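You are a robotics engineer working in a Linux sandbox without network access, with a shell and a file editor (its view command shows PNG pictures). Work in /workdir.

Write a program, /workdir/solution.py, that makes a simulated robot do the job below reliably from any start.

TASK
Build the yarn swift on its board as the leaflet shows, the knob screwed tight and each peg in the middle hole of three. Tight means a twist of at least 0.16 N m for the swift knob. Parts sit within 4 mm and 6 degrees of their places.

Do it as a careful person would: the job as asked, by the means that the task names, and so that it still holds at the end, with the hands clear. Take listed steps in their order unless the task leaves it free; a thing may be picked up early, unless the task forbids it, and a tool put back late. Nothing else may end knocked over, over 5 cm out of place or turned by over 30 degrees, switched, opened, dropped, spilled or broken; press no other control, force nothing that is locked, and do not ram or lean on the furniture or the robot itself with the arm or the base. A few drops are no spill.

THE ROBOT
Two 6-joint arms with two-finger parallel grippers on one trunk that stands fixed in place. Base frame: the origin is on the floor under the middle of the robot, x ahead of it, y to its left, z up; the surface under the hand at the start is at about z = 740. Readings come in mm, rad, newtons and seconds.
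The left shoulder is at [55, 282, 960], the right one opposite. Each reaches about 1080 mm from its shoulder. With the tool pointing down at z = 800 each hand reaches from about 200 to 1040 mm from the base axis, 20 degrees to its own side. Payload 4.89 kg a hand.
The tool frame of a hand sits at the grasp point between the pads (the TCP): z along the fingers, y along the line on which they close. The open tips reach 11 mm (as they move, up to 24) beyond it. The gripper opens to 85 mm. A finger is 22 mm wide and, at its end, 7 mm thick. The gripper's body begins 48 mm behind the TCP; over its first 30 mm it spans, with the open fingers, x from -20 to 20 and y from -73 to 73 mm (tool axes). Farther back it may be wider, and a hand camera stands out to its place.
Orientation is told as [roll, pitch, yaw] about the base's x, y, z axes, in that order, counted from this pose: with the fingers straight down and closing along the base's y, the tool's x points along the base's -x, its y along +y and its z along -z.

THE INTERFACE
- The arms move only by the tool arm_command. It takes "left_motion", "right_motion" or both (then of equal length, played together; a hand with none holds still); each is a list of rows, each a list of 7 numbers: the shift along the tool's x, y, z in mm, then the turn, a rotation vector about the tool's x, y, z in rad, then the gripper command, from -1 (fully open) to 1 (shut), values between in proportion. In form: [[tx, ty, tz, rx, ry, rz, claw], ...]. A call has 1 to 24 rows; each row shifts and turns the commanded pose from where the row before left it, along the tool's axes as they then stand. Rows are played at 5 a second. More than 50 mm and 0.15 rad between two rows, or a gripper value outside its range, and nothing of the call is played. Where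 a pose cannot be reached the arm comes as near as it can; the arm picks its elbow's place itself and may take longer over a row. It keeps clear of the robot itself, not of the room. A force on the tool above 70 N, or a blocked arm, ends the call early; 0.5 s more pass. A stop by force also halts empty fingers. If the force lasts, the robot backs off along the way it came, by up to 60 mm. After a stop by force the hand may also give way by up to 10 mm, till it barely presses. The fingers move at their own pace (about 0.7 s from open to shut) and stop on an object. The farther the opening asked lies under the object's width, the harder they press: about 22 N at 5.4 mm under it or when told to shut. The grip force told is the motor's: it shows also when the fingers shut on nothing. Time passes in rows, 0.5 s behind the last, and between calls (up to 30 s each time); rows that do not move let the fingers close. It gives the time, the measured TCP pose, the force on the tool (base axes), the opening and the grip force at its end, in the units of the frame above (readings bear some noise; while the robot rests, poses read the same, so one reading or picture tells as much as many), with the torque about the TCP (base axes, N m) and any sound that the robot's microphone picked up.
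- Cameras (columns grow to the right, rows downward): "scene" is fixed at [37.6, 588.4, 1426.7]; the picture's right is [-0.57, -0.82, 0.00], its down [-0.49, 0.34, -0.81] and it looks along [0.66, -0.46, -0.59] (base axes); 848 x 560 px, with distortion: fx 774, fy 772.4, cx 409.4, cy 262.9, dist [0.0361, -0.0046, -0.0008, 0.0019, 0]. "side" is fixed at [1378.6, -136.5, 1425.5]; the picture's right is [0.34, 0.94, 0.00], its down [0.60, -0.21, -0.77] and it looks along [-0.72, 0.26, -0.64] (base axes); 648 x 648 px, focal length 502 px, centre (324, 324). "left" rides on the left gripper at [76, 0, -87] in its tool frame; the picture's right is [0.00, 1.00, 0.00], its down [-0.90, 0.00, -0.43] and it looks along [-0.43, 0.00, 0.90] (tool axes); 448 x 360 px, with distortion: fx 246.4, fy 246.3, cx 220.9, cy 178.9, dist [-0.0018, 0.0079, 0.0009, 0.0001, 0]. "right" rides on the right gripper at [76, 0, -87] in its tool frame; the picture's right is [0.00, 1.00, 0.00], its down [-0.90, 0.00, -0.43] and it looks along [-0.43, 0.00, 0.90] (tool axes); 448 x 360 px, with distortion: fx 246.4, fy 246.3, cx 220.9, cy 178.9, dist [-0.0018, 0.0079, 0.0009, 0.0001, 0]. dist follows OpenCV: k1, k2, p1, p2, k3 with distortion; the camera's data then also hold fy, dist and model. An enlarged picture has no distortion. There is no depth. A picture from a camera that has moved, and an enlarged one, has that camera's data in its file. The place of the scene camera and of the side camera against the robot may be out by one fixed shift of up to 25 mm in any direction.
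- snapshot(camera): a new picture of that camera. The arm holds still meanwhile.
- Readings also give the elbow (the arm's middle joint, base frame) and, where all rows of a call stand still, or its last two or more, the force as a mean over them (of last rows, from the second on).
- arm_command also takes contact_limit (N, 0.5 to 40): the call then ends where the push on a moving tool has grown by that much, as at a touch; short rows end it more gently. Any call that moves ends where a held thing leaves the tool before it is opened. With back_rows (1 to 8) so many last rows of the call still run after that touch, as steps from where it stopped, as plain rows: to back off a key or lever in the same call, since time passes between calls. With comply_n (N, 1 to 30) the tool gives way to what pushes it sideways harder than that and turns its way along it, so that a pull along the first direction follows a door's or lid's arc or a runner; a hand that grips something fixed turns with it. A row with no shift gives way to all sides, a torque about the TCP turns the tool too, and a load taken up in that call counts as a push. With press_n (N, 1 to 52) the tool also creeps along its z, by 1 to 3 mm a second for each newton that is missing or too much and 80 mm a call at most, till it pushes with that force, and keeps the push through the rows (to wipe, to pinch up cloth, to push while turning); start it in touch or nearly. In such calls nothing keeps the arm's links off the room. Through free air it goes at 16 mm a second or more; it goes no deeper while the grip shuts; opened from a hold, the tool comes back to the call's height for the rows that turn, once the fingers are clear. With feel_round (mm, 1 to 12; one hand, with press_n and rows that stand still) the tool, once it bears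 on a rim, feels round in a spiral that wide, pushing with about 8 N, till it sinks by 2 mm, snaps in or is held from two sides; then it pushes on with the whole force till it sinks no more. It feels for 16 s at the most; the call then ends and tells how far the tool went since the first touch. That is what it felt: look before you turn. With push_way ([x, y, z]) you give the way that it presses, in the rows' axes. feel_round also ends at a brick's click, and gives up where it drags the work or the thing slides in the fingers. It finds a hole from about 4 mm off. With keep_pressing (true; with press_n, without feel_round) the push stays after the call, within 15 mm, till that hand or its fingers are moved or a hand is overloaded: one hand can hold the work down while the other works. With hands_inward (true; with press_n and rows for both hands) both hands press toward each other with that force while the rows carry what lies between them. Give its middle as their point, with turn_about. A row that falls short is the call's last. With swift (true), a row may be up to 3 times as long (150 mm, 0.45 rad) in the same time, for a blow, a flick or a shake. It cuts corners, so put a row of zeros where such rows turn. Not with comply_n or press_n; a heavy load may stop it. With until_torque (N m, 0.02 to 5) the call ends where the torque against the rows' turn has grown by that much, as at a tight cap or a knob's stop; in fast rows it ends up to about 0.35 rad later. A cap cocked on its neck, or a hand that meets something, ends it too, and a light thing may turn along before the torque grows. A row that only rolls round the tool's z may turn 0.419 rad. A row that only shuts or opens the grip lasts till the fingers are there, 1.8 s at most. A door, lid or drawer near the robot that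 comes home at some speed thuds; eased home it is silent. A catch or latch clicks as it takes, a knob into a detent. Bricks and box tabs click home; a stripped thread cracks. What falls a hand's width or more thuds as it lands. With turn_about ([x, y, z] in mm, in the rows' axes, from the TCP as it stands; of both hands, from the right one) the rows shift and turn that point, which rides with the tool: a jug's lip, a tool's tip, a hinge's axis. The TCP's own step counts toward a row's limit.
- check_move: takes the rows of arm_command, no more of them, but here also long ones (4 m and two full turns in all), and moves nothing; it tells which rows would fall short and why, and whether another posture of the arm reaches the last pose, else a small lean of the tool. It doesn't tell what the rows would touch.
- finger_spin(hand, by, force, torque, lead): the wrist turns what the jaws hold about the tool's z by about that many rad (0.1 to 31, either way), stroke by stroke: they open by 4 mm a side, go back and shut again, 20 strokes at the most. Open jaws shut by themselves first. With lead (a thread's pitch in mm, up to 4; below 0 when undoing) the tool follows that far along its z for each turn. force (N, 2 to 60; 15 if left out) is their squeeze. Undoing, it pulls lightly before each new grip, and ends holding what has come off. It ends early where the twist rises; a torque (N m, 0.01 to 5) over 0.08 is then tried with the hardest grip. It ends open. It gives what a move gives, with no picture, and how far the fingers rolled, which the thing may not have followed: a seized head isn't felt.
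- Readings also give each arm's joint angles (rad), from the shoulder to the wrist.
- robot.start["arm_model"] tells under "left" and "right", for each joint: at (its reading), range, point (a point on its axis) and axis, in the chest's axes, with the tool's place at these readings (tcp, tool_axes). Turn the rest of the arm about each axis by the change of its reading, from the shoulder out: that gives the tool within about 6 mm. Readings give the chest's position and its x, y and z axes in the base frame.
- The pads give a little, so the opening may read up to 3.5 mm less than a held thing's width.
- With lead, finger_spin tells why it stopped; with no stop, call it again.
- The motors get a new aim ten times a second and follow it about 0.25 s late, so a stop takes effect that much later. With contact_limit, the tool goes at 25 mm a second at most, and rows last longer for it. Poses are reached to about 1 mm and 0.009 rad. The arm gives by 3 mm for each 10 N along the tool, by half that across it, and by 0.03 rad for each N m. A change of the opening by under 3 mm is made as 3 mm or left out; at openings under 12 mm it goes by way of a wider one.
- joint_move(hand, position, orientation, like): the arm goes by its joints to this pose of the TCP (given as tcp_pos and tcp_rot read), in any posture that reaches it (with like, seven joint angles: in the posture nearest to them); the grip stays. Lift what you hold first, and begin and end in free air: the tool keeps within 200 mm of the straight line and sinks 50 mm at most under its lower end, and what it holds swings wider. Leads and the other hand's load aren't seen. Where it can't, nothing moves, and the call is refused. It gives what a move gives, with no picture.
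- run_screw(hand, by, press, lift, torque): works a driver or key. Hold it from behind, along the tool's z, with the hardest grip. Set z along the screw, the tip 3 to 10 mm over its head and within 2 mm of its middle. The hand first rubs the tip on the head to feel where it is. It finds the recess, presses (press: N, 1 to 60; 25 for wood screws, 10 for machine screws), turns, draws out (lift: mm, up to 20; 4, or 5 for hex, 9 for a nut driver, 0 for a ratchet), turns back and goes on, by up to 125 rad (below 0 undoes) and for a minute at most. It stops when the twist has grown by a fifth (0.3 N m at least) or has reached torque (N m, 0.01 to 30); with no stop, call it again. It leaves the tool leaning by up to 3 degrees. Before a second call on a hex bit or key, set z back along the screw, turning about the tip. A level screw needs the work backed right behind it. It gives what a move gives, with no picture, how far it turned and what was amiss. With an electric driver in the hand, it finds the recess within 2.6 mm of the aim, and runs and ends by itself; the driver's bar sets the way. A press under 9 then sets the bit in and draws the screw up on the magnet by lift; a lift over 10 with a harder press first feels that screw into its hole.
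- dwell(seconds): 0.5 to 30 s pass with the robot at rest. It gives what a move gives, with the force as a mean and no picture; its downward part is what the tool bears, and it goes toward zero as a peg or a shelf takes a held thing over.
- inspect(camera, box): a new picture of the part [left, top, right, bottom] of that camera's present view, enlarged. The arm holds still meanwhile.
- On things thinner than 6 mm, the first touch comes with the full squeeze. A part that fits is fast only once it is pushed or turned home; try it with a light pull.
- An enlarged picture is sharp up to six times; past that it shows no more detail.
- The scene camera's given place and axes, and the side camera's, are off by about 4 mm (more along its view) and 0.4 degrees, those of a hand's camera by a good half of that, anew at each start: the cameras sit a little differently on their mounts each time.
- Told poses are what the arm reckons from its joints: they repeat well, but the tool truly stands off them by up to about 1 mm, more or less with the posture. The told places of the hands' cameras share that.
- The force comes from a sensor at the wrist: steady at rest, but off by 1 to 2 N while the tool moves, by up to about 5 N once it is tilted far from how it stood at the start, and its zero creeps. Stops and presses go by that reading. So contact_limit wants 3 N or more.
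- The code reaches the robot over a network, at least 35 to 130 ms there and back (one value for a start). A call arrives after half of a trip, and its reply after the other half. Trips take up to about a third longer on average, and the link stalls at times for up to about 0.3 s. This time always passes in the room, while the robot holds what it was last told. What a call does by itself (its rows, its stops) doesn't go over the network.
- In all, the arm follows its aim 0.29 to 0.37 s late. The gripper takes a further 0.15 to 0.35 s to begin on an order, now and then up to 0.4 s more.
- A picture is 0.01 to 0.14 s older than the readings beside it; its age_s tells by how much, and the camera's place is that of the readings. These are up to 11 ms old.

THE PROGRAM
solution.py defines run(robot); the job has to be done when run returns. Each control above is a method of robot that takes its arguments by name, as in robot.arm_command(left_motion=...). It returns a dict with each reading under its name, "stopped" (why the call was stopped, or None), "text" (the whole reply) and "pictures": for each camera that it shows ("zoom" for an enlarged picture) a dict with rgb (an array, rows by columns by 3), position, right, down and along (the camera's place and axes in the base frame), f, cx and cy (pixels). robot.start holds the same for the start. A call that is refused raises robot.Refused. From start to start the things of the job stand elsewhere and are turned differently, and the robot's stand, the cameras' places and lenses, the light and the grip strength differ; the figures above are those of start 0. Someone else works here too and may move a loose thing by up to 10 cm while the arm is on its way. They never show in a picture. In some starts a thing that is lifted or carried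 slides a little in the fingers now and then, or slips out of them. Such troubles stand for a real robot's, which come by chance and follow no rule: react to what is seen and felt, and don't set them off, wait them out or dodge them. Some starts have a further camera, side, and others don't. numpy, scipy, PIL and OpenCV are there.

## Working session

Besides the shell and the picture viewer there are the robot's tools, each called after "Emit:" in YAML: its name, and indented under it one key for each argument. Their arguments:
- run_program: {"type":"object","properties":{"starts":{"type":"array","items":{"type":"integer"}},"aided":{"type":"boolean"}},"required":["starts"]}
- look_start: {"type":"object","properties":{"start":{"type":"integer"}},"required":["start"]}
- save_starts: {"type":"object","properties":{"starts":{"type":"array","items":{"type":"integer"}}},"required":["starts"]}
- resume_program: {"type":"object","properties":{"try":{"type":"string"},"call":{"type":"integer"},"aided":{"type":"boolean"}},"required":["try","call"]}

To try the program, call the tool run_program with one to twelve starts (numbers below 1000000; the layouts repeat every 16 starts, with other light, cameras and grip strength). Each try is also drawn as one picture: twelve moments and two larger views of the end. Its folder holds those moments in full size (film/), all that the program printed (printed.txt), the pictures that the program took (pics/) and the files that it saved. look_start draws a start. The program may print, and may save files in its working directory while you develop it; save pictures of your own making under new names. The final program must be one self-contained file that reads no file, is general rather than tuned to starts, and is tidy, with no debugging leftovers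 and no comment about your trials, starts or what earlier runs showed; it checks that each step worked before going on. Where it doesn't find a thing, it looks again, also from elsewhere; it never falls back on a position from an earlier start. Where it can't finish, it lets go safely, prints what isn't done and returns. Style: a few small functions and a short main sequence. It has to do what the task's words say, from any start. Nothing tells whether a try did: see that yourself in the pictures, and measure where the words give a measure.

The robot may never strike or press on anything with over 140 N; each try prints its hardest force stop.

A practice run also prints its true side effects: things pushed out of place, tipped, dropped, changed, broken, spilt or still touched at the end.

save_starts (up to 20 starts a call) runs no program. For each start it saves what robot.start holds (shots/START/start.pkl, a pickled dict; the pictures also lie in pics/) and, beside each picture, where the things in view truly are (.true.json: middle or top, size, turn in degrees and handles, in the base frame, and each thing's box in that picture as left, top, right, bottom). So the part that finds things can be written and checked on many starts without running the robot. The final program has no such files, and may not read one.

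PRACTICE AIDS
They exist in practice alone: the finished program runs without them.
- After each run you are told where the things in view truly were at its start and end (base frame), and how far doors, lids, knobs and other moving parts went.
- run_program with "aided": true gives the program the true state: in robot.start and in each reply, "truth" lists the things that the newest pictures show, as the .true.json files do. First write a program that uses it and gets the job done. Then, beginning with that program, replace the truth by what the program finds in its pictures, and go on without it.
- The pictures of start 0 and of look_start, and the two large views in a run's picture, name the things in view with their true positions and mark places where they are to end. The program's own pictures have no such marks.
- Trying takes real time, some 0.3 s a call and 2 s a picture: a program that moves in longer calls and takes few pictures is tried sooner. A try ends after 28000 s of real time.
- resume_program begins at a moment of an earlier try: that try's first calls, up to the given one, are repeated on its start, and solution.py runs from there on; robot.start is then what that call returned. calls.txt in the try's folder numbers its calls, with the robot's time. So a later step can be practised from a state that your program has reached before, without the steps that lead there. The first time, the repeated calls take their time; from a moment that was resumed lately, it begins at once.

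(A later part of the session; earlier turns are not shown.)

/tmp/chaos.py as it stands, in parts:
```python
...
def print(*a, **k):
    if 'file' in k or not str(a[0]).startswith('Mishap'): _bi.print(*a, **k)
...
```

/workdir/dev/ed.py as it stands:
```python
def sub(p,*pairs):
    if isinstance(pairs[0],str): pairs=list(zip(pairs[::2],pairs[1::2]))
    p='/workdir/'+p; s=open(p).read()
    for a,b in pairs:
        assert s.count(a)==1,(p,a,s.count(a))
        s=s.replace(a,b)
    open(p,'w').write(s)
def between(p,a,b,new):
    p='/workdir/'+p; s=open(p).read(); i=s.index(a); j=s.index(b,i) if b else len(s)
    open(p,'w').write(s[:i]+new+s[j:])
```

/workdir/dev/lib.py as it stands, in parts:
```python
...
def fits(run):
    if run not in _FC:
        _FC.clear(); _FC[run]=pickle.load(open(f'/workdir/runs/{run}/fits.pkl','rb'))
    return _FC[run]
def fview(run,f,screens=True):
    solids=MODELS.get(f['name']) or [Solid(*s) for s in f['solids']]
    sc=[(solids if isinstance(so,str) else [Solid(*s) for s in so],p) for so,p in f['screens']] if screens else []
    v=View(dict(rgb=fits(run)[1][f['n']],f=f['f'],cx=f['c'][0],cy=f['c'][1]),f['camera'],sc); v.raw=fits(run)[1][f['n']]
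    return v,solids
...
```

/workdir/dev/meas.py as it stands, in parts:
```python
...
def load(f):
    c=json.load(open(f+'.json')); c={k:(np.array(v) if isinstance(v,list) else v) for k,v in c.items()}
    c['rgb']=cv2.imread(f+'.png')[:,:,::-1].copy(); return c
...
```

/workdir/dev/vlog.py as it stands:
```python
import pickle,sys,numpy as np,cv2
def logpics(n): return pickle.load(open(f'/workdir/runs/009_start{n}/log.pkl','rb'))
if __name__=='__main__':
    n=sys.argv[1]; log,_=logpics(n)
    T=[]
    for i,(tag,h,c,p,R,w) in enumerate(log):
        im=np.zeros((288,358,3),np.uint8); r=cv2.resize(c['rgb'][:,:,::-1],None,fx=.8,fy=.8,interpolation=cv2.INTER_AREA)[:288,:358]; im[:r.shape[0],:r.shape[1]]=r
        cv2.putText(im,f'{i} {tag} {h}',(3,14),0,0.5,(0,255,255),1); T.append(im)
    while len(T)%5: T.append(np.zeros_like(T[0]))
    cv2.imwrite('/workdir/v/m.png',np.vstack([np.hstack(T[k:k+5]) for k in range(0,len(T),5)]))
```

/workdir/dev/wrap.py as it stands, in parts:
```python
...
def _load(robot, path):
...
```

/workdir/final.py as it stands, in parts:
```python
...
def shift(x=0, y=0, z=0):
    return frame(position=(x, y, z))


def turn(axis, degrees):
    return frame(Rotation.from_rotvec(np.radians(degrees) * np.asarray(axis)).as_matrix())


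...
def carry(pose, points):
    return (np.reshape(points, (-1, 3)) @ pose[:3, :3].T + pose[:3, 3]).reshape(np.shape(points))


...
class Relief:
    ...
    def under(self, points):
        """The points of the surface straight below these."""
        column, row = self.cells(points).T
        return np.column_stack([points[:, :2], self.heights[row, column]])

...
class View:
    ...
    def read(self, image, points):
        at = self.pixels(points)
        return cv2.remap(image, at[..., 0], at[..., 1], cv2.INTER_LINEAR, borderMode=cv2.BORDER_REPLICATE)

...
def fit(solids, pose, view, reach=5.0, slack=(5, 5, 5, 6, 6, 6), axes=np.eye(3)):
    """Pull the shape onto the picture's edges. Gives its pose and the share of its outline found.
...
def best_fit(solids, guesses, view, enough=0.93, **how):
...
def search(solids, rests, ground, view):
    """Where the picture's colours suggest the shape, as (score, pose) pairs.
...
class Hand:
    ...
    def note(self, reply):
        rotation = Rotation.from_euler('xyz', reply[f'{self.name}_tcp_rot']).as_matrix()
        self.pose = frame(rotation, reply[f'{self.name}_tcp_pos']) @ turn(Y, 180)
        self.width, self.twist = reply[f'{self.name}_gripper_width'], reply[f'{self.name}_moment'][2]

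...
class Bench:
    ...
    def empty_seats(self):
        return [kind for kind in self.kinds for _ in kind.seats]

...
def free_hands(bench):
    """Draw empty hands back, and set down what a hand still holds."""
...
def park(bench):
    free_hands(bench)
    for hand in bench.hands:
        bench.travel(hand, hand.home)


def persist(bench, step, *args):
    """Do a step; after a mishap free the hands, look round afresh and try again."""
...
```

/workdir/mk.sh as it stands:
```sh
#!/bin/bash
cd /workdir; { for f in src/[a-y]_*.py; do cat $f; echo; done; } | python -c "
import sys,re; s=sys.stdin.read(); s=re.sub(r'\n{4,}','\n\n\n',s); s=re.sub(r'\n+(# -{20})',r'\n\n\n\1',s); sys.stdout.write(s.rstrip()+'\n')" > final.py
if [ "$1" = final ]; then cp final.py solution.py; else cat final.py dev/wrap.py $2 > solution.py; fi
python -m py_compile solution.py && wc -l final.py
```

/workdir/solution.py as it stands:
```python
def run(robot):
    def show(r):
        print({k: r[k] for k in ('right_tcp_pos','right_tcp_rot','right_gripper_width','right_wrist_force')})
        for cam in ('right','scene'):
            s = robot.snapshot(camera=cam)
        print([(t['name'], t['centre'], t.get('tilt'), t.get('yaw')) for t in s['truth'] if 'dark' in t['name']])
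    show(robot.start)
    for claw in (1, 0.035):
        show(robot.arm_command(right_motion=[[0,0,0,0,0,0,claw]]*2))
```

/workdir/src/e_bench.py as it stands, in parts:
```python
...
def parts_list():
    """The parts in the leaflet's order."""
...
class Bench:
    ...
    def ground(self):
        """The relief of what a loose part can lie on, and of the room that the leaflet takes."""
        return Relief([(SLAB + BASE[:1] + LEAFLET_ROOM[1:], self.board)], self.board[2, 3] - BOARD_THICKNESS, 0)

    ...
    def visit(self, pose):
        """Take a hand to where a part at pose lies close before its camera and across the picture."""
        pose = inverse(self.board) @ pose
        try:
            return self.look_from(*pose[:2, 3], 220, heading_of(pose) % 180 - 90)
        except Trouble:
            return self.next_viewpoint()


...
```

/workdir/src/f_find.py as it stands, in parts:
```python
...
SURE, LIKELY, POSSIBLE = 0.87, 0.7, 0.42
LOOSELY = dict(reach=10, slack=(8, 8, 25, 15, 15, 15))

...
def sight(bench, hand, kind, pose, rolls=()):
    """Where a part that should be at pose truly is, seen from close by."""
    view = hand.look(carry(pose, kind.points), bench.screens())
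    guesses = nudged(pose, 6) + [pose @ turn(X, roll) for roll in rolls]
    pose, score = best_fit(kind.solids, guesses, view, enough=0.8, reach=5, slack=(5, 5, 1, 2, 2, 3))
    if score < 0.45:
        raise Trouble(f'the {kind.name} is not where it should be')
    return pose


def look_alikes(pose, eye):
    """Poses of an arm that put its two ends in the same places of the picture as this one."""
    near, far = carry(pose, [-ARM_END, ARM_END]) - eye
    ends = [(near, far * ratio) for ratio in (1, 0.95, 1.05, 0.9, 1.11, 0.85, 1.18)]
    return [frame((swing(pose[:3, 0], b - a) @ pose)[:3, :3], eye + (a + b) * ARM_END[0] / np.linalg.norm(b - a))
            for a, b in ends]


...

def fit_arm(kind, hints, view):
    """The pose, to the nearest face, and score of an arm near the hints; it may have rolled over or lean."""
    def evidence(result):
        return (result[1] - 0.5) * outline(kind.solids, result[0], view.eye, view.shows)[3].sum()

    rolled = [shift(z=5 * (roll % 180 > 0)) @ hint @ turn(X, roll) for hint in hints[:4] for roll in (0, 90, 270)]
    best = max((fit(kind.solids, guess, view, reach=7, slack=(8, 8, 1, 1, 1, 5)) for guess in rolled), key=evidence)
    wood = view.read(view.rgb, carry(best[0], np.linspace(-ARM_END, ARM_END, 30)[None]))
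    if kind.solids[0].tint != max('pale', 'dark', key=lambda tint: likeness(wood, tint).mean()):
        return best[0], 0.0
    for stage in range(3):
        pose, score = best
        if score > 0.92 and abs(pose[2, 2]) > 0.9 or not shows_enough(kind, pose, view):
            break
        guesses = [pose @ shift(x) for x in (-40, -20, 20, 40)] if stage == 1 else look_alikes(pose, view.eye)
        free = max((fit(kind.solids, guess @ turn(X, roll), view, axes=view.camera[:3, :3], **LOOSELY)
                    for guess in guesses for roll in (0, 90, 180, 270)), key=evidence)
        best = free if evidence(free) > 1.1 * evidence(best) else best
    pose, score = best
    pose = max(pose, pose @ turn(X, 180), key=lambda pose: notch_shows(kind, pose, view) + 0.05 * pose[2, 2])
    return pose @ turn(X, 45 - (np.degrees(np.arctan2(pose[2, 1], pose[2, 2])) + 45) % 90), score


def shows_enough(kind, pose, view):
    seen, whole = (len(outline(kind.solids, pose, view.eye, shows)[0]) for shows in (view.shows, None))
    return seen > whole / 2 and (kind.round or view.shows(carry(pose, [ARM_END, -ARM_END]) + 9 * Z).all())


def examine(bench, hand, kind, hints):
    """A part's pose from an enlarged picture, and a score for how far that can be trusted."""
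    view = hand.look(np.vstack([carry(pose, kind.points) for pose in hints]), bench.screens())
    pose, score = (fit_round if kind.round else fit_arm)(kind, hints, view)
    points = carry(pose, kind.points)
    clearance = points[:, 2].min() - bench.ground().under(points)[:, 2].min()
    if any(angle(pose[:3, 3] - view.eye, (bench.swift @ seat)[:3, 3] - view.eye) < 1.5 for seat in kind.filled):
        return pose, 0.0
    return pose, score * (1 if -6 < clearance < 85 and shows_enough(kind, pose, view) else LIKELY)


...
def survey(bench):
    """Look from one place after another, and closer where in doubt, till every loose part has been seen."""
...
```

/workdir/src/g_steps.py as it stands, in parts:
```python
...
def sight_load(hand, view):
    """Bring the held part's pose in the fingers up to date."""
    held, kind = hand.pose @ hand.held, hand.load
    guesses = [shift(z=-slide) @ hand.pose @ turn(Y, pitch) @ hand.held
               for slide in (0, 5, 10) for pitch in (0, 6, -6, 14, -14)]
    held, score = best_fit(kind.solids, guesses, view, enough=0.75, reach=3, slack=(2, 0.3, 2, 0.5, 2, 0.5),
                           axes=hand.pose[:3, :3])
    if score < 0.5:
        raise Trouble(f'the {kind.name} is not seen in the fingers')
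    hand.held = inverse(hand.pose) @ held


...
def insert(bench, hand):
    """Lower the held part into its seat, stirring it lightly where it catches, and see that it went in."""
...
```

View /workdir/v/m.png

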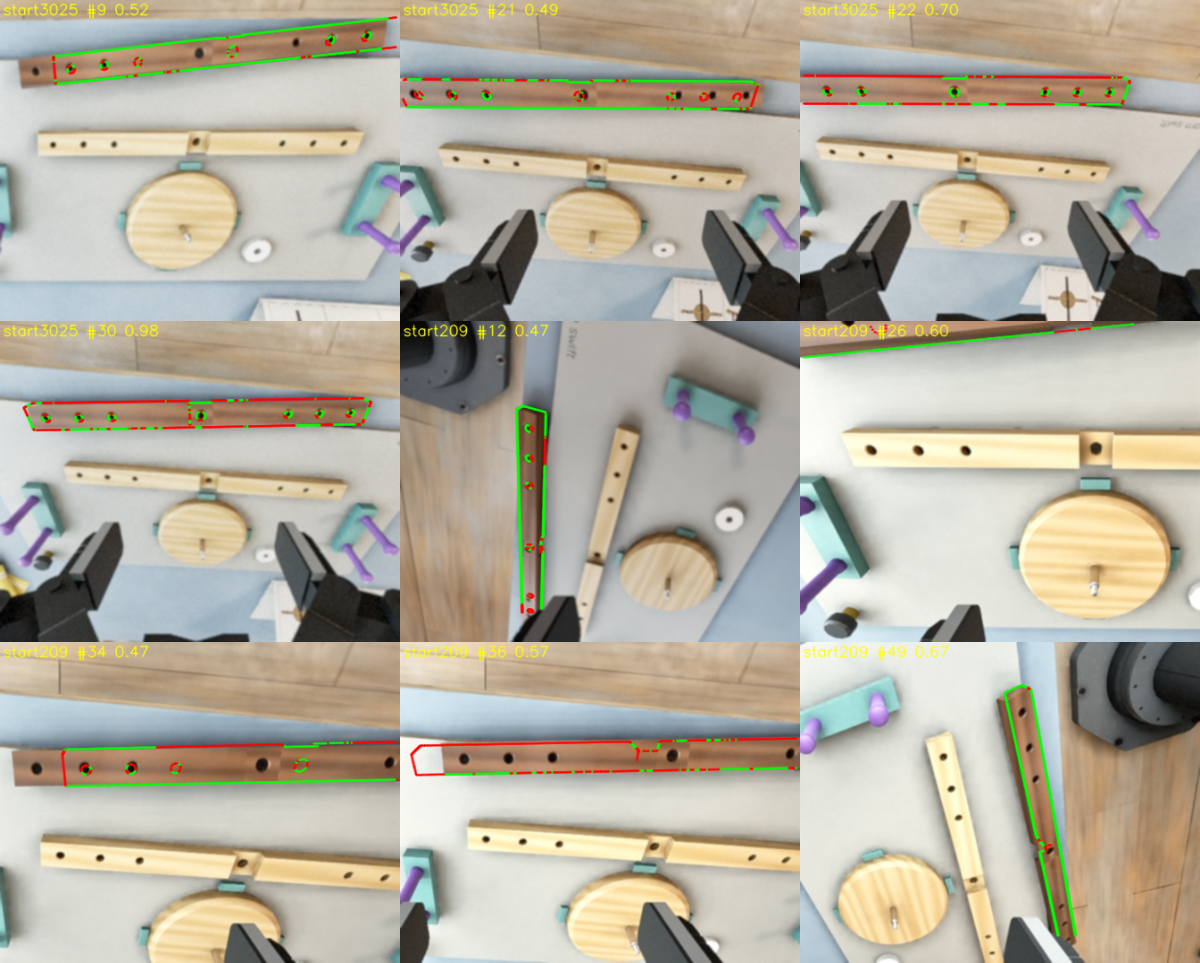

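```bash
cd /workdir; export OMP_NUM_THREADS=1 OPENBLAS_NUM_THREADS=1; cp -r src dev/keep/src_030; python - <<'E'
import sys; sys.path.insert(0,'dev')
from ed import *
sub('src/f_find.py',"pose, score = best_fit(kind.solids, guesses, view, enough=0.8, reach=5, slack=(5, 5, 1, 2, 2, 3))","pose, score = best_fit(kind.solids, guesses, view, reach=5, slack=(5, 5, 1, 2, 2, 3))")
sub('src/f_find.py',"""        if score > 0.92 and abs(pose[2, 2]) > 0.9 or not shows_enough(kind, pose, view):
            break
        guesses = [pose @ shift(x) for x in (-40, -20, 20, 40)] if stage == 1 else look_alikes(pose, view.eye)
""","""        cut = not shows_enough(kind, pose, view)
        if score > 0.92 and abs(pose[2, 2]) > 0.9 or cut and stage:
            break
        guesses = [pose @ shift(x) for x in (-40, -20, 20, 40)] if cut or stage == 1 else look_alikes(pose, view.eye)
""")
sub('src/f_find.py',"""    points = carry(pose, kind.points)
    clearance = points[:, 2].min() - bench.ground().under(points)[:, 2].min()
""","""    middle = carry(pose, kind.points[abs(kind.points[:, 0]) < 25])
    clearance = middle[:, 2].min() - bench.ground().under(middle)[:, 2].min()
""")
sub('src/g_steps.py',"""    held, score = best_fit(kind.solids, guesses, view, enough=0.75, reach=3, slack=(2, 0.3, 2, 0.5, 2, 0.5),
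                           axes=hand.pose[:3, :3])
""","""    held, score = best_fit(kind.solids, guesses, view, enough=0.75 if kind.round else 0.87, reach=3,
                           slack=(2, 0.3, 2, 0.5, 2, 0.5), axes=hand.pose[:3, :3])
""")
sub('src/e_bench.py',"*pose[:2, 3], 220,","*pose[:2, 3], 260,")
E
cat > dev/t4.py <<'E'
from lib import *
import os,time,re
src=open('/workdir/dev/keep/src_030/f_find.py').read(); exec(re.search(r'def fit_arm.*?\n\n\n',src,re.S).group(0).replace('def fit_arm','def old_arm'))
K={k.name[:4]:k for k in parts_list()}
runs=[r for r in sorted(os.listdir('/workdir/runs')) if r[:3] in('022','023','025','026','027','028','031') and os.path.exists(f'/workdir/runs/{r}/fits.pkl')][::-1][int(sys.argv[1])::2]
T=np.zeros(2); n=0
for run in runs:
    for f in fits(run)[0]:
        if f['caller']=='examine' and f['name'] in K and f['name'] in('pale','dark') and f['truth'] and 0.3<f['score']<0.87:
            v,s=fview(run,f); k=K[f['name']]; t=f['truth'][0]; line='%s #%d %s tt%s |'%(run,f['n'],f['name'],t.get('tilt')); R=[]
            if shows_enough(k,f['pose'],v): continue
            for i,M in enumerate((old_arm,fit_arm)):
                t0=time.time(); p,sc=M(k,[f['guess']],v); T[i]+=time.time()-t0; sc*=1 if shows_enough(k,p,v) else LIKELY
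                e=np.linalg.norm(p[:3,3]-t['centre']); line+=' %.2f e%.0f|'%(sc,e); R.append((sc,e))
            n+=1
            if abs(R[0][0]-R[1][0])>.08 or abs(R[0][1]-R[1][1])>10: print(line,flush=True)
print(n,T)
E
cd dev; timeout 560 python t4.py 0 > /tmp/a.txt & timeout 560 python t4.py 1 > /tmp/b.txt; wait; cat /tmp/a.txt /tmp/b.txt
```

```text
031_start3025 #10 dark tt20 | 0.52 e42| 0.56 e8|
031_start3025 #23 dark tt20 | 0.46 e113| 0.57 e88|
031_start3025 #24 dark tt20 | 0.34 e222| 0.46 e190|
027_start9 #25 pale tt0 | 0.42 e47| 0.68 e2|
027_start9 #26 pale tt0 | 0.30 e132| 0.51 e95|
027_start9 #27 pale tt0 | 0.51 e223| 0.59 e199|
027_start9 #29 dark tt0 | 0.33 e79| 0.50 e37|
027_start9 #30 dark tt0 | 0.31 e125| 0.47 e138|
027_start9 #67 pale tt180 | 0.45 e32| 0.65 e2|
027_start9 #70 dark tt0 | 0.39 e106| 0.53 e59|
027_start9 #71 dark tt0 | 0.35 e149| 0.49 e105|
027_start9 #72 dark tt0 | 0.39 e61| 0.59 e47|
027_start9 #80 pale tt180 | 0.56 e70| 0.65 e48|
027_start9 #82 pale tt180 | 0.49 e109| 0.56 e73|
027_start9 #87 pale tt180 | 0.40 e73| 0.63 e31|
027_start9 #88 pale tt180 | 0.52 e31| 0.67 e2|
027_start9 #91 pale tt180 | 0.48 e7| 0.69 e12|
027_start9 #92 pale tt180 | 0.37 e44| 0.67 e2|
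027_start9 #120 dark tt0 | 0.33 e109| 0.44 e130|
027_start9 #121 dark tt0 | 0.34 e189| 0.45 e170|
027_start9 #144 dark tt0 | 0.40 e105| 0.53 e58|
027_start9 #145 dark tt0 | 0.44 e62| 0.59 e47|
027_start9 #146 dark tt0 | 0.35 e148| 0.49 e105|
027_start9 #165 dark tt0 | 0.53 e109| 0.56 e81|
027_start2 #25 pale tt0 | 0.42 e75| 0.59 e35|
027_start2 #26 pale tt0 | 0.49 e39| 0.68 e3|
027_start2 #27 pale tt0 | 0.34 e246| 0.58 e244|
027_start2 #29 dark tt0 | 0.35 e78| 0.47 e34|
027_start2 #30 dark tt0 | 0.34 e187| 0.46 e146|
027_start2 #52 dark tt0 | 0.43 e55| 0.67 e11|
027_start2 #53 dark tt0 | 0.35 e100| 0.54 e52|
027_start2 #63 pale tt180 | 0.60 e102| 0.64 e77|
027_start2 #65 dark tt0 | 0.48 e80| 0.54 e40|
027_start2 #66 dark tt0 | 0.51 e191| 0.56 e148|
027_start2 #67 dark tt0 | 0.46 e190| 0.53 e148|
027_start2 #71 pale tt180 | 0.38 e64| 0.95 e53|
027_start2 #72 pale tt180 | 0.41 e102| 0.57 e59|
027_start2 #83 pale tt0 | 0.45 e80| 0.57 e39|
027_start2 #84 pale tt0 | 0.48 e40| 0.66 e2|
027_start2 #85 dark tt0 | 0.46 e79| 0.49 e39|
027_start2 #86 dark tt0 | 0.42 e110| 0.54 e69|
027_start2 #148 dark tt13 | 0.48 e214| 0.53 e167|
027_start2 #149 dark tt13 | 0.47 e313| 0.54 e268|
027_start2 #157 dark tt13 | 0.45 e121| 0.54 e135|
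027_start2 #158 dark tt13 | 0.50 e111| 0.54 e7|
027_start2 #159 dark tt13 | 0.46 e155| 0.57 e118|
027_start12 #24 pale tt0 | 0.35 e196| 0.44 e159|
027_start12 #27 dark tt0 | 0.33 e79| 0.46 e14|
027_start12 #28 dark tt0 | 0.33 e109| 0.46 e130|
027_start12 #43 pale tt0 | 0.43 e146| 0.57 e63|
027_start12 #44 pale tt0 | 0.36 e218| 0.46 e177|
027_start12 #46 dark tt0 | 0.44 e110| 0.55 e71|
027_start12 #47 dark tt0 | 0.53 e63| 0.58 e41|
027_start12 #48 dark tt0 | 0.35 e219| 0.48 e179|
027_start12 #75 dark tt0 | 0.38 e82| 0.52 e35|
027_start12 #76 dark tt0 | 0.48 e47| 0.69 e8|
027_start12 #77 dark tt0 | 0.35 e122| 0.51 e75|
027_start12 #97 pale tt0 | 0.37 e62| 0.63 e23|
027_start12 #99 dark tt0 | 0.39 e110| 0.52 e68|
027_start12 #100 dark tt0 | 0.50 e38| 0.69 e4|
027_start12 #101 dark tt0 | 0.38 e144| 0.48 e104|
027_start12 #167 dark tt0 | 0.39 e74| 0.52 e7|
027_start12 #169 dark tt0 | 0.36 e109| 0.48 e69|
025_start3 #10 pale tt0 | 0.49 e137| 0.56 e101|
025_start3 #44 dark tt0 | 0.36 e110| 0.50 e87|
025_start3 #62 dark tt0 | 0.42 e110| 0.53 e71|
025_start3 #64 dark tt0 | 0.38 e150| 0.49 e119|
025_start3 #83 dark tt0 | 0.40 e110| 0.52 e68|
025_start3 #84 dark tt0 | 0.34 e191| 0.44 e149|
025_start3 #85 dark tt0 | 0.50 e40| 0.69 e4|
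025_start3 #91 dark tt0 | 0.50 e112| 0.55 e70|
025_start3 #92 dark tt0 | 0.51 e111| 0.65 e71|
023_start5 #29 pale tt0 | 0.45 e34| 0.69 e6|
023_start5 #30 pale tt0 | 0.39 e207| 0.52 e121|
023_start5 #32 dark tt0 | 0.39 e71| 0.58 e32|
023_start5 #33 dark tt0 | 0.35 e111| 0.52 e83|
023_start5 #55 pale tt0 | 0.41 e108| 0.67 e68|
023_start5 #56 dark tt0 | 0.36 e151| 0.49 e119|
023_start5 #57 dark tt0 | 0.41 e111| 0.54 e69|
023_start5 #73 dark tt0 | 0.53 e108| 0.59 e83|
023_start5 #96 pale tt0 | 0.34 e49| 0.66 e2|
023_start5 #97 pale tt0 | 0.38 e108| 0.65 e61|
023_start5 #99 dark tt0 | 0.42 e112| 0.52 e71|
023_start3 #10 pale tt0 | 0.52 e41| 0.66 e1|
023_start3 #34 pale tt0 | 0.34 e147| 0.48 e110|
023_start3 #36 dark tt0 | 0.34 e80| 0.48 e38|
023_start3 #37 dark tt0 | 0.38 e150| 0.48 e130|
023_start3 #53 dark tt0 | 0.41 e107| 0.53 e59|
023_start3 #54 dark tt0 | 0.35 e120| 0.50 e111|
023_start3 #67 pale tt0 | 0.40 e99| 0.65 e56|
023_start3 #69 dark tt0 | 0.41 e110| 0.53 e70|
023_start3 #70 dark tt0 | 0.46 e79| 0.51 e39|
023_start3 #71 dark tt0 | 0.37 e150| 0.49 e118|
023_start13 #27 dark tt0 | 0.39 e108| 0.54 e60|
023_start13 #45 dark tt0 | 0.37 e80| 0.51 e37|
023_start13 #46 dark tt0 | 0.53 e40| 0.70 e4|
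023_start13 #60 pale tt0 | 0.37 e47| 0.64 e2|
023_start13 #61 dark tt0 | 0.36 e150| 0.48 e118|
023_start13 #62 dark tt0 | 0.49 e39| 0.70 e1|
023_start13 #85 pale tt0 | 0.46 e39| 0.62 e1|
023_start13 #87 dark tt0 | 0.38 e152| 0.45 e111|
022_start99 #25 dark tt0 | 0.32 e80| 0.49 e39|
022_start99 #26 dark tt0 | 0.33 e148| 0.46 e129|
022_start99 #27 dark tt0 | 0.40 e39| 0.61 e1|
022_start99 #28 dark tt0 | 0.41 e173| 0.46 e159|
022_start96 #9 dark tt0 | 0.54 e31| 0.70 e1|
022_start96 #10 dark tt0 | 0.48 e25| 0.69 e2|
022_start96 #12 dark tt0 | 0.52 e169| 0.66 e118|
022_start96 #23 dark tt0 | 0.64 e113| 0.67 e71|
022_start96 #24 dark tt0 | 0.48 e112| 0.55 e80|
022_start96 #25 dark tt0 | 0.36 e155| 0.50 e116|
181 [153.99 333.25]
031_start209 #9 pale tt0 | 0.42 e48| 0.62 e2|
031_start209 #10 pale tt0 | 0.48 e8| 0.67 e5|
031_start209 #12 dark tt20 | 0.39 e30| 0.53 e9|
031_start209 #13 dark tt20 | 0.35 e108| 0.71 e83|
031_start209 #26 dark tt20 | 0.60 e132| 0.59 e93|
031_start209 #27 dark tt20 | 0.57 e184| 0.59 e142|
031_start209 #34 dark tt20 | 0.47 e42| 0.70 e1|
031_start209 #35 dark tt20 | 0.44 e71| 0.70 e29|
031_start209 #36 dark tt20 | 0.57 e24| 0.70 e1|
031_start209 #37 dark tt20 | 0.41 e100| 0.57 e58|
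031_start209 #44 dark tt20 | 0.37 e106| 0.46 e69|
031_start209 #45 dark tt20 | 0.35 e176| 0.40 e155|
031_start209 #49 dark tt20 | 0.58 e29| 0.69 e3|
031_start209 #50 dark tt20 | 0.66 e62| 0.60 e42|
028_start12 #9 dark tt0 | 0.54 e25| 0.97 e1|
028_start12 #10 dark tt0 | 0.48 e48| 0.67 e1|
028_start12 #24 dark tt0 | 0.47 e102| 0.55 e70|
028_start12 #25 dark tt0 | 0.43 e176| 0.50 e136|
027_start6 #26 dark tt0 | 0.34 e104| 0.51 e65|
027_start6 #27 dark tt0 | 0.42 e179| 0.47 e140|
027_start6 #47 dark tt0 | 0.51 e122| 0.67 e79|
027_start6 #48 dark tt0 | 0.40 e109| 0.53 e66|
027_start6 #49 dark tt0 | 0.41 e199| 0.51 e175|
027_start6 #62 pale tt0 | 0.30 e147| 0.46 e115|
027_start6 #64 dark tt0 | 0.31 e185| 0.36 e147|
027_start6 #95 dark tt0 | 0.40 e111| 0.51 e72|
027_start6 #96 dark tt0 | 0.33 e192| 0.43 e161|
027_start6 #97 dark tt0 | 0.40 e65| 0.51 e42|
027_start6 #102 dark tt0 | 0.46 e154| 0.62 e115|
027_start6 #103 dark tt0 | 0.39 e197| 0.45 e157|
027_start6 #116 dark tt0 | 0.55 e109| 0.67 e71|
027_start6 #128 dark tt0 | 0.38 e111| 0.54 e76|
027_start6 #129 dark tt0 | 0.60 e39| 0.70 e1|
027_start6 #160 dark tt0 | 0.43 e172| 0.49 e135|
027_start6 #161 dark tt0 | 0.49 e40| 0.68 e2|
027_start6 #162 dark tt0 | 0.35 e132| 0.50 e111|
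027_start15 #28 pale tt0 | 0.47 e273| 0.54 e256|
027_start15 #30 pale tt0 | 0.30 e178| 0.46 e142|
027_start15 #32 dark tt0 | 0.35 e99| 0.54 e54|
027_start15 #52 pale tt180 | 0.43 e55| 0.60 e40|
027_start15 #53 pale tt180 | 0.41 e31| 0.69 e1|
027_start15 #54 dark tt0 | 0.41 e110| 0.53 e71|
027_start15 #55 dark tt0 | 0.43 e70| 0.59 e28|
027_start15 #137 dark tt13 | 0.49 e74| 0.65 e43|
027_start15 #139 dark tt13 | 0.46 e118| 0.47 e150|
027_start15 #152 dark tt13 | 0.47 e170| 0.56 e151|
027_start15 #156 dark tt13 | 0.50 e115| 0.61 e151|
027_start15 #157 dark tt13 | 0.47 e24| 0.67 e33|
027_start15 #165 dark tt13 | 0.46 e72| 0.57 e60|
027_start15 #167 dark tt13 | 0.45 e111| 0.55 e77|
027_start15 #201 dark tt0 | 0.46 e16| 0.66 e2|
027_start15 #202 dark tt0 | 0.34 e98| 0.54 e57|
027_start0 #11 dark tt0 | 0.54 e169| 0.58 e125|
027_start0 #29 dark tt0 | 0.40 e108| 0.57 e57|
027_start0 #30 dark tt0 | 0.48 e48| 0.60 e10|
027_start0 #67 dark tt0 | 0.49 e91| 0.54 e48|
027_start0 #88 pale tt0 | 0.30 e139| 0.48 e107|
027_start0 #90 dark tt0 | 0.40 e109| 0.53 e69|
027_start0 #102 pale tt0 | 0.32 e153| 0.45 e118|
027_start0 #103 pale tt0 | 0.47 e40| 0.69 e3|
027_start0 #106 dark tt0 | 0.62 e17| 0.68 e1|
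027_start0 #107 dark tt0 | 0.41 e146| 0.48 e114|
027_start0 #116 dark tt0 | 0.56 e41| 0.69 e1|
027_start0 #117 dark tt0 | 0.38 e191| 0.46 e149|
026_start3 #10 pale tt0 | 0.48 e141| 0.57 e101|
026_start3 #48 dark tt0 | 0.37 e110| 0.51 e104|
026_start3 #49 dark tt0 | 0.56 e9| 0.67 e4|
026_start12 #27 pale tt0 | 0.36 e196| 0.44 e183|
026_start12 #29 dark tt0 | 0.33 e79| 0.48 e35|
026_start12 #30 dark tt0 | 0.27 e126| 0.47 e138|
023_start4 #26 dark tt0 | 0.38 e80| 0.50 e38|
023_start4 #27 dark tt0 | 0.34 e163| 0.57 e132|
023_start4 #28 dark tt0 | 0.38 e109| 0.52 e66|
023_start4 #42 dark tt0 | 0.36 e80| 0.51 e38|
023_start4 #43 dark tt0 | 0.35 e109| 0.52 e67|
023_start4 #52 dark tt0 | 0.52 e112| 0.57 e86|
023_start4 #53 dark tt0 | 0.48 e109| 0.56 e83|
023_start4 #62 pale tt0 | 0.39 e110| 0.65 e63|
023_start4 #63 pale tt0 | 0.47 e39| 0.66 e1|
023_start4 #64 dark tt0 | 0.51 e39| 0.67 e2|
023_start4 #65 dark tt0 | 0.41 e110| 0.51 e73|
023_start4 #79 dark tt0 | 0.56 e111| 0.56 e81|
023_start4 #80 dark tt0 | 0.55 e107| 0.60 e81|
023_start4 #138 dark tt0 | 0.50 e41| 0.68 e3|
023_start4 #139 dark tt0 | 0.35 e189| 0.44 e150|
023_start4 #140 dark tt0 | 0.38 e158| 0.43 e113|
023_start15 #29 dark tt0 | 0.46 e40| 0.66 e2|
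023_start15 #30 dark tt0 | 0.43 e63| 0.59 e46|
023_start15 #56 pale tt0 | 0.44 e191| 0.50 e178|
023_start15 #60 dark tt0 | 0.34 e100| 0.54 e53|
023_start15 #74 pale tt0 | 0.43 e81| 0.65 e47|
023_start15 #76 dark tt0 | 0.41 e110| 0.52 e70|
023_start10 #25 pale tt0 | 0.43 e51| 0.65 e4|
023_start10 #26 pale tt0 | 0.35 e198| 0.47 e163|
023_start10 #27 pale tt0 | 0.36 e313| 0.55 e275|
023_start10 #29 dark tt0 | 0.32 e72| 0.51 e11|
```

```bash
cd /workdir; export OMP_NUM_THREADS=1 OPENBLAS_NUM_THREADS=1; python - <<'E'
import sys; sys.path.insert(0,'dev')
from ed import *
sub('src/f_find.py',"""        cut = not shows_enough(kind, pose, view)
        if score > 0.92 and abs(pose[2, 2]) > 0.9 or cut and stage:
            break
        guesses = [pose @ shift(x) for x in (-40, -20, 20, 40)] if cut or stage == 1 else look_alikes(pose, view.eye)
""","""        if score > 0.92 and abs(pose[2, 2]) > 0.9 or not shows_enough(kind, pose, view):
            break
        guesses = [pose @ shift(x) for x in (-40, -20, 20, 40)] if stage == 1 else look_alikes(pose, view.eye)
""")
sub('src/f_find.py',"""    rolled = [shift(z=5 * (roll % 180 > 0)) @ hint @ turn(X, roll) for hint in hints[:4] for roll in (0, 90, 270)]
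    best = max((fit(kind.solids, guess, view, reach=7, slack=(8, 8, 1, 1, 1, 5)) for guess in rolled), key=evidence)
""","""    def fittest(guesses, **how):
        return max((fit(kind.solids, guess, view, **how) for guess in guesses), key=evidence)

    rolled = [shift(z=5 * (roll % 180 > 0)) @ hint @ turn(X, roll) for hint in hints[:4] for roll in (0, 90, 270)]
    best = fittest(rolled, **LYING)
    best = fittest([best[0] @ shift(x) for x in (0, -40, 40)], **LYING)
""")
sub('src/f_find.py',"""        free = max((fit(kind.solids, guess @ turn(X, roll), view, axes=view.camera[:3, :3], **LOOSELY)
                    for guess in guesses for roll in (0, 90, 180, 270)), key=evidence)
""","""        free = fittest([guess @ turn(X, roll) for guess in guesses for roll in (0, 90, 180, 270)],
                       axes=view.camera[:3, :3], **LOOSELY)
""")
sub('src/f_find.py',"LOOSELY = dict(","LYING = dict(reach=7, slack=(8, 8, 1, 1, 1, 5))\nLOOSELY = dict(")
E
cat > dev/t4.py <<'E'
from lib import *
import os,time,re
src=open('/workdir/dev/keep/src_030/f_find.py').read(); exec(re.search(r'def fit_arm.*?\n\n\n',src,re.S).group(0).replace('def fit_arm','def old_arm'))
K={k.name[:4]:k for k in parts_list()}
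runs=[r for r in sorted(os.listdir('/workdir/runs')) if r[:3] in('022','023','025','026','027','028','031') and os.path.exists(f'/workdir/runs/{r}/fits.pkl')][::-1][int(sys.argv[1])::2]
out=[]
for run in runs:
    for f in fits(run)[0]:
        if f['caller']=='examine' and f['name'] in('pale','dark') and f['truth'] and 0.3<f['score']:
            v,s=fview(run,f); k=K[f['name']]; t=f['truth'][0]; R=[]
            for i,M in enumerate((old_arm,fit_arm)):
                t0=time.time(); p,sc=M(k,[f['guess']],v); sc*=1 if shows_enough(k,p,v) else LIKELY
                R+=[sc,np.linalg.norm(p[:3,3]-t['centre']),time.time()-t0]
            out.append((run,f['n'],R))
    pickle.dump(out,open('t4_%s.pkl'%sys.argv[1],'wb'))
E
cd dev; timeout 560 python t4.py 0  & timeout 560 python t4.py 1; wait; python - <<'E'
import pickle,numpy as np
O=pickle.load(open('t4_0.pkl','rb'))+pickle.load(open('t4_1.pkl','rb')); R=np.array([o[2] for o in O]); print(len(R))
for k in (0,3):
    s,e,t=R[:,k:k+3].T
    print('sure ok',((s>.87)&(e<8)).sum(),'sure bad',((s>.87)&(e>=8)).sum(),'likely ok',((s>.7)&(s<=.87)&(e<8)).sum(),'likely bad',((s>.7)&(s<=.87)&(e>=8)).sum(),'doubt near',((s>.42)&(s<=.7)&(e<30)).sum(),'doubt far',((s>.42)&(s<=.7)&(e>=30)).sum(),'t',t.sum().round())
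for o in O:
    r=o[2]
    if (r[0]>.7 and r[1]>8) or (r[3]>.7 and r[4]>8) or (r[0]>.87>r[3]): print(o[0],o[1],np.round(r,2))
E
```

```text
547
sure ok 177 sure bad 3 likely ok 2 likely bad 12 doubt near 100 doubt far 135 t 526.0
sure ok 174 sure bad 2 likely ok 4 likely bad 6 doubt near 140 doubt far 120 t 490.0
031_start3025 9 [ 0.94  3.18  3.16  0.52 41.38  0.47]
027_start9 118 [ 0.89  1.07  6.28  0.43 28.93  0.44]
027_start9 194 [0.99 0.51 2.65 0.98 8.38 0.54]
027_start2 49 [ 0.73 40.47  5.31  0.54 10.75  2.33]
025_start3 8 [ 0.78 11.27  5.56  0.78 11.07  5.7 ]
023_start5 30 [3.9000e-01 2.0705e+02 2.1000e-01 7.2000e-01 2.1235e+02 4.5600e+00]
023_start3 8 [0.75 9.75 5.25 0.76 9.88 5.44]
023_start13 43 [  0.87 223.01   4.35   0.35 141.98   0.4 ]
022_start99 24 [0.96 9.22 3.35 0.87 1.24 5.39]
031_start209 11 [ 0.8  55.36  6.77  0.39 55.24  0.48]
028_start1 9 [0.97 2.81 5.17 0.92 9.4  0.93]
027_start6 114 [ 0.81 58.61  6.45  0.54 40.47  3.7 ]
027_start15 29 [ 0.79 56.58  5.23  0.5  42.94  2.38]
027_start15 155 [ 0.8  42.36  6.52  0.79 42.37  7.7 ]
027_start15 160 [ 0.71 84.62  5.64  0.54 49.91  0.49]
027_start15 166 [ 0.85 28.03  5.47  0.84 26.14  5.67]
027_start15 174 [  0.97 118.93   5.53   0.58  55.08   4.39]
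026_start3 8 [ 0.78  9.79  5.23  0.77 10.2   5.38]
023_start15 26 [ 0.91 97.11  4.21  0.63 72.98  3.08]
023_start15 58 [ 0.71 42.4   5.18  0.69  1.8   3.33]
```

```bash
cd /workdir; export OMP_NUM_THREADS=1 OPENBLAS_NUM_THREADS=1; python - <<'E'
import sys; sys.path.insert(0,'dev')
from ed import *
sub('src/f_find.py',"""    def fittest(guesses, **how):
        return max((fit(kind.solids, guess, view, **how) for guess in guesses), key=evidence)

""","")
sub('src/f_find.py',"""    best = fittest(rolled, **LYING)
    best = fittest([best[0] @ shift(x) for x in (0, -40, 40)], **LYING)
""","""    best = max((fit(kind.solids, guess, view, reach=7, slack=(8, 8, 1, 1, 1, 5)) for guess in rolled), key=evidence)
""")
sub('src/f_find.py',"""        free = fittest([guess @ turn(X, roll) for guess in guesses for roll in (0, 90, 180, 270)],
                       axes=view.camera[:3, :3], **LOOSELY)
""","""        free = max((fit(kind.solids, guess @ turn(X, roll), view, axes=view.camera[:3, :3], **LOOSELY)
                    for guess in guesses for roll in (0, 90, 180, 270)), key=evidence)
""")
sub('src/f_find.py',"LYING = dict(reach=7, slack=(8, 8, 1, 1, 1, 5))\n","")
E
diff -r dev/keep/src_030 src
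cat > dev/again.py <<'E'
def _run(robot):
    clock = robot.start['clock']; robot.start['clock'] = 160.9
    bench = _load(robot, '031_start3025')
    for hand in bench.hands: hand.note(robot.dwell(seconds=0.5))
    free_hands(bench); survey(bench)
    for kind in bench.empty_seats()[:1]: persist(bench, install, kind)
    park(bench)
E
./mk.sh x dev/again.py
```

```text
diff -r dev/keep/src_030/e_bench.py src/e_bench.py
148c148
<             return self.look_from(*pose[:2, 3], 220, heading_of(pose) % 180 - 90)
---
>             return self.look_from(*pose[:2, 3], 260, heading_of(pose) % 180 - 90)
diff -r dev/keep/src_030/f_find.py src/f_find.py
63c63
<     pose, score = best_fit(kind.solids, guesses, view, enough=0.8, reach=5, slack=(5, 5, 1, 2, 2, 3))
---
>     pose, score = best_fit(kind.solids, guesses, view, reach=5, slack=(5, 5, 1, 2, 2, 3))
131,132c131,132
<     points = carry(pose, kind.points)
<     clearance = points[:, 2].min() - bench.ground().under(points)[:, 2].min()
---
>     middle = carry(pose, kind.points[abs(kind.points[:, 0]) < 25])
>     clearance = middle[:, 2].min() - bench.ground().under(middle)[:, 2].min()
diff -r dev/keep/src_030/g_steps.py src/g_steps.py
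64,65c64,65
<     held, score = best_fit(kind.solids, guesses, view, enough=0.75, reach=3, slack=(2, 0.3, 2, 0.5, 2, 0.5),
<                            axes=hand.pose[:3, :3])
---
>     held, score = best_fit(kind.solids, guesses, view, enough=0.75 if kind.round else 0.87, reach=3,
>                            slack=(2, 0.3, 2, 0.5, 2, 0.5), axes=hand.pose[:3, :3])
1327 final.py
```

Emit:
resume_program:
  try: "030_start3025"
  call: 117
  aided: true

```text
start 3025: the program ran to its end; ended at 334 s after 57 calls; force stops 0; side effects: none; picture: runs/033_start3025/film.png
truly, at the start (base frame, mm): bearing washer middle [856.0, 93.0, 757.0], turned -56.0 degrees; pale swift arm middle [685.0, -40.0, 761.0], turned -90.0 degrees; dark swift arm middle [585.0, -60.0, 760.0], turned 95.0 degrees; swift peg middle [735.0, 230.0, 797.0], turned -90.0 degrees; swift peg middle [805.0, 230.0, 797.0], turned -90.0 degrees; swift peg middle [735.0, -310.0, 797.0], turned -90.0 degrees; swift peg middle [805.0, -310.0, 797.0], turned -90.0 degrees; swift knob middle [894.0, -345.0, 768.0], turned -118.0 degrees; swift board middle [755.0, -40.0, 755.0], turned -90.0 degrees; swift base middle [805.0, -40.0, 783.0], turned -90.0 degrees
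truly, at the end (base frame, mm): bearing washer middle [806.0, -40.0, 779.0], turned -89.0 degrees; pale swift arm middle [806.0, -40.0, 793.0], turned -90.0 degrees; dark swift arm middle [806.0, -40.0, 793.0], turned 0.0 degrees; swift peg middle [739.0, 230.0, 797.0], turned -90.0 degrees; swift peg middle [809.0, 230.0, 797.0], turned -90.0 degrees; swift peg middle [737.0, -310.0, 797.0], turned -90.0 degrees; swift peg middle [807.0, -310.0, 797.0], turned -90.0 degrees; swift knob middle [895.0, -346.0, 768.0], turned -118.0 degrees
from /workdir/runs/031_start3025/bench_80.pkl off 0.0
clock 334 real 147 pics 22
```

```bash
cd /workdir; cut -c1-200 runs/033_start3025/log.txt | grep -vE "fit#.* (peg|knob)" | head -50; grep -E "^1(0[4-9]|1[0-8]) " runs/030_start3025/calls.txt
```

```text
 234.7 > free_hands
 236.5    cmd l 2  [694.7, 30.0, 1051.7] w 54.0 f [0.2, 0.3, 0.2] mz 0.0 q4 1.13 q7 0.84  
 236.5 > release left
 237.6    cmd l 2  [694.7, 30.0, 1051.7] w 54.0 f [0.1, 0.4, 0.2] mz 0.0 q4 1.13 q7 0.84  
 238.9    cmd l 3  [687.9, 27.0, 1095.8] w 54.0 f [0.4, 0.4, 0.0] mz 0.0 q4 1.04 q7 0.85  
 240.0    cmd r 2  [448.4, -419.5, 1100.6] w 40.8 f [-0.5, 0.0, -0.3] mz -0.01 q4 1.93 q7 -0.35  
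 240.0 > survey
 243.2    cmd l 12  [630.1, 150.5, 1192.5] w 54.0 f [0.7, -0.4, 0.2] mz 0.01 q4 1.26 q7 0.24  
 244.9    cmd l 2  [630.1, 150.5, 1192.5] w 84.8 f [0.6, -0.1, 0.4] mz 0.01 q4 1.26 q7 0.24  
 244.9   fit#1 base 0.88 [803.9 -41.3 752.9] tilt 0.7 hd -0.2 moved [-0.  -1.8  0.2] 
 244.9   fit#2 dark 0.00 [807.8 -41.6 799. ] tilt 90.1 hd -0.3 moved [ 3.4 -0.2  5. ] err [248.8  23.4  47. ] true tilt 16 yaw 109.0
 244.9   fit#3 dark 0.47 [568.9 -96.4 754.8] tilt 90.0 hd 108.6 moved [-15.7 -35.3  -5. ] err [  9.9 -31.4   2.8] true tilt 16 yaw 109.0
 244.9   fit#4 dark 0.46 [ 605.1 -201.5  766.8] tilt 90.0 hd 107.8 moved [ 5.5 -9.5  5.1] err [  46.1 -136.5   14.8] true tilt 16 yaw 109.0
 244.9   fit#5 dark 0.43 [561.6 -79.7 749.8] tilt 0.3 hd 107.6 moved [-2.1  7.2  0.1] err [  2.6 -14.7  -2.2] true tilt 16 yaw 109.0
 265.1    cmd l 16  [450.4, 420.7, 1100.4] w 84.8 f [0.0, 0.2, 0.3] mz 0.01 q4 1.93 q7 -0.36  
 269.0    cmd r 16  [569.8, -96.3, 1013.0] w 40.8 f [0.6, -1.0, 0.0] mz 0.02 q4 1.75 q7 0.02  
 270.8    cmd r 2  [569.8, -96.4, 1013.0] w 85.2 f [0.5, -1.2, 0.2] mz 0.03 q4 1.75 q7 0.02  
 270.8   fit#15 dark 0.00 [803.  -38.2 798.9] tilt 89.9 hd 1.2 moved [-1.4  3.2  5. ] err [244.   26.8  46.9] true tilt 16 yaw 109.0
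 270.8   fit#16 dark 0.99 [558.9 -65.3 751.8] tilt 5.1 hd 109.2 moved [-25.7  -4.2  -8. ] err [-0.1 -0.3 -0.2] true tilt 16 yaw 109.0
 270.8 SAVED 109 [0, 0, 1, 1, 4]
 270.8 > install dark arm
 270.8 > choose dark arm
 270.8   plan right cost 6.4 inlean -5 grip [30.5  0.  17.7] from [558.9 -65.3 751.8] tilt 5.1 hd 109.2 to [804.4 -41.4 793.9] tilt 0.7 hd -0.2
 270.8 > take dark arm
 282.6    cmd r 2  [569.8, -96.4, 1013.0] w 40.8 f [0.3, -1.1, 0.0] mz 0.04 q4 1.75 q7 0.02  
 286.9    cmd r 18  [548.5, -35.0, 811.6] w 40.8 f [-0.5, -0.1, 0.4] mz -0.01 q4 1.77 q7 -1.45  
 286.9   fit#18 dark 0.92 [557.3 -64.8 750.4] tilt 4.6 hd 108.9 moved [-1.6  0.5 -1.4] err [-1.7  0.2 -1.6] true tilt 16 yaw 109.0
 288.7    cmd r 2  [546.9, -34.6, 795.3] w 40.8 f [-0.2, 0.4, 0.7] mz -0.01 q4 1.79 q7 -1.45  
 290.8    cmd r 7 {'contact_limit': 6} [547.2, -35.5, 765.2] w 40.8 f [-0.1, -0.5, 0.6] mz 0.0 q4 1.80 q7 -1.45  
 292.5    cmd r 2  [547.2, -34.6, 768.9] w 29.2 f [-2.5, -0.3, 7.9] mz 0.01 q4 1.80 q7 -1.45  
 294.0    cmd r 4  [547.1, -34.8, 801.2] w 28.0 f [0.0, -0.2, -1.8] mz -0.02 q4 1.78 q7 -1.45  
 294.0 > put right
 299.7    cmd r 24  [780.3, -39.9, 962.9] w 28.0 f [-0.6, -0.5, -0.8] mz -0.01 q4 0.94 q7 -0.02  
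 303.0    cmd r 13  [835.3, -40.8, 851.8] w 28.0 f [0.3, -0.4, -1.2] mz 0.01 q4 0.84 q7 0.30  
 303.0 > insert right
 303.0 > line_up right
 303.0   fit#19 dark 0.97 [806.  -40.9 833. ] tilt 1.4 hd 0.3 moved [ 0.8 -0.1  1.9] err [ 1.   0.1 -1. ] true tilt 1 yaw 0.0
 303.0   fit#19 base 0.98 [806.9 -39.7 752.8] tilt 0.1 hd 0.0 moved [3.  1.6 0.1] err [-0.1  0.3  1.3] true tilt 0 yaw -90.0 pale [(-90.0, 0)]
 304.7    cmd r 3  [836.0, -39.4, 838.4] w 28.0 f [-0.5, -0.9, -1.0] mz 0.01 q4 0.87 q7 0.31  
 304.7   fit#20 dark 0.98 [806.8 -39.3 819. ] tilt 0.4 hd -0.2 moved [-0.   0.   0.1] err [ 0.8 -0.3 -1. ] true tilt 0 yaw 0.0
 304.7   fit#20 base 0.98 [806.8 -39.8 752.9] tilt 0.1 hd -0.0 moved [-0.1 -0.   0.2] err [-0.2  0.2  1.4] true tilt 0 yaw -90.0 pale [(-90.0, 0)]
 308.3    cmd r 14 {'contact_limit': 5} [836.1, -39.6, 820.0] w 28.0 f [-0.4, -0.2, 1.4] mz 0.0 q4 0.89 q7 0.31 STOP stopped in row 13 (right hand): the force on the tool changed by as much as was ask
 311.2    cmd r 11  [836.2, -40.2, 820.0] w 28.0 f [-0.1, -0.2, 0.4] mz 0.01 q4 0.89 q7 0.31  
 312.5    cmd r 5 {'contact_limit': 5} [836.2, -40.2, 820.0] w 28.0 f [0.0, -0.2, 0.8] mz 0.01 q4 0.89 q7 0.31 STOP stopped in row 3 (right hand): the force on the tool changed by as much as was asked
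 315.6    cmd r 11  [836.1, -39.9, 819.5] w 28.0 f [1.9, -1.1, -1.0] mz 0.04 q4 0.89 q7 0.31  
 317.1    cmd r 4 {'contact_limit': 5} [836.4, -39.6, 813.6] w 28.0 f [0.1, -0.4, -1.1] mz 0.03 q4 0.89 q7 0.31  
 317.1   fit#21 dark 0.96 [806.7 -39.6 795.1] tilt 0.4 hd -0.2 moved [-0.4 -0.   0.6] err [0.7 0.4 0.1] true tilt 0 yaw 0.0
 317.1   fit#21 base 1.00 [806.6 -39.7 752.6] tilt 0.2 hd -0.1 moved [-0.2  0.  -0.1] err [-0.4  0.3  1.1] true tilt 0 yaw -90.0 pale [(-90.0, 0)]
 317.1 > release right
 318.7    cmd r 2  [836.4, -39.6, 813.8] w 41.2 f [0.0, -0.4, 0.4] mz 0.02 q4 0.89 q7 0.31  
104 204.0 s arm_command
105 207.2 s arm_command
106 207.3 s inspect
107 208.5 s arm_command
108 210.7 s arm_command
109 212.6 s arm_command
110 214.8 s arm_command
111 215.9 s arm_command
112 217.0 s arm_command
113 218.1 s arm_command
114 219.4 s arm_command
115 224.2 s arm_command
116 229.4 s arm_command
117 231.2 s arm_command
118 231.3 s inspect
```

```bash
cd /workdir; cat > solution.py <<'E'
def run(robot):
    r = robot.start
    print({k: r[k] for k in ('right_tcp_pos','right_tcp_rot','right_gripper_width','right_wrist_force')})
    s = robot.snapshot(camera='scene')
    print([(t['name'], t['centre'], t.get('tilt'), t.get('yaw')) for t in s['truth'] if 'dark' in t['name'] or 'board' in t['name']])
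E
```

```text
(no output)
```

Emit:
resume_program:
  try: "030_start3025"
  call: 110
  aided: true

```text
start 3025: the program ran to its end; ended at 215 s after 1 calls; force stops 0; side effects: none; picture: runs/034_start3025/film.png
truly, at the start (base frame, mm): bearing washer middle [856.0, 93.0, 757.0], turned -56.0 degrees; pale swift arm middle [685.0, -40.0, 761.0], turned -90.0 degrees; dark swift arm middle [585.0, -60.0, 760.0], turned 95.0 degrees; swift peg middle [735.0, 230.0, 797.0], turned -90.0 degrees; swift peg middle [805.0, 230.0, 797.0], turned -90.0 degrees; swift peg middle [735.0, -310.0, 797.0], turned -90.0 degrees; swift peg middle [805.0, -310.0, 797.0], turned -90.0 degrees; swift knob middle [894.0, -345.0, 768.0], turned -118.0 degrees; swift board middle [755.0, -40.0, 755.0], turned -90.0 degrees; swift base middle [805.0, -40.0, 783.0], turned -90.0 degrees
truly, at the end (base frame, mm): bearing washer middle [806.0, -40.0, 779.0], turned -89.0 degrees; pale swift arm middle [807.0, -40.0, 793.0], turned -90.0 degrees; dark swift arm middle [559.0, -65.0, 752.0], turned 109.0 degrees; swift peg middle [739.0, 230.0, 797.0], turned -90.0 degrees; swift peg middle [809.0, 230.0, 797.0], turned -90.0 degrees; swift peg middle [737.0, -310.0, 797.0], turned -90.0 degrees; swift peg middle [807.0, -310.0, 797.0], turned -90.0 degrees; swift knob middle [895.0, -346.0, 768.0], turned -118.0 degrees; swift board middle [758.0, -40.0, 755.0], turned -90.0 degrees; swift base middle [807.0, -40.0, 783.0], turned -90.0 degrees
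{'right_tcp_pos': [586.2, -99.4, 792.7], 'right_tcp_rot': [0.0, 0.12, 1.672], 'right_gripper_width': 40.8, 'right_wrist_force': [0.1, -0.3, -0.4]}
[('dark swift arm', [559.0, -65.0, 752.0], 16, 109.0), ('swift board', [758.0, -40.0, 755.0], 0, -90.0)]
```

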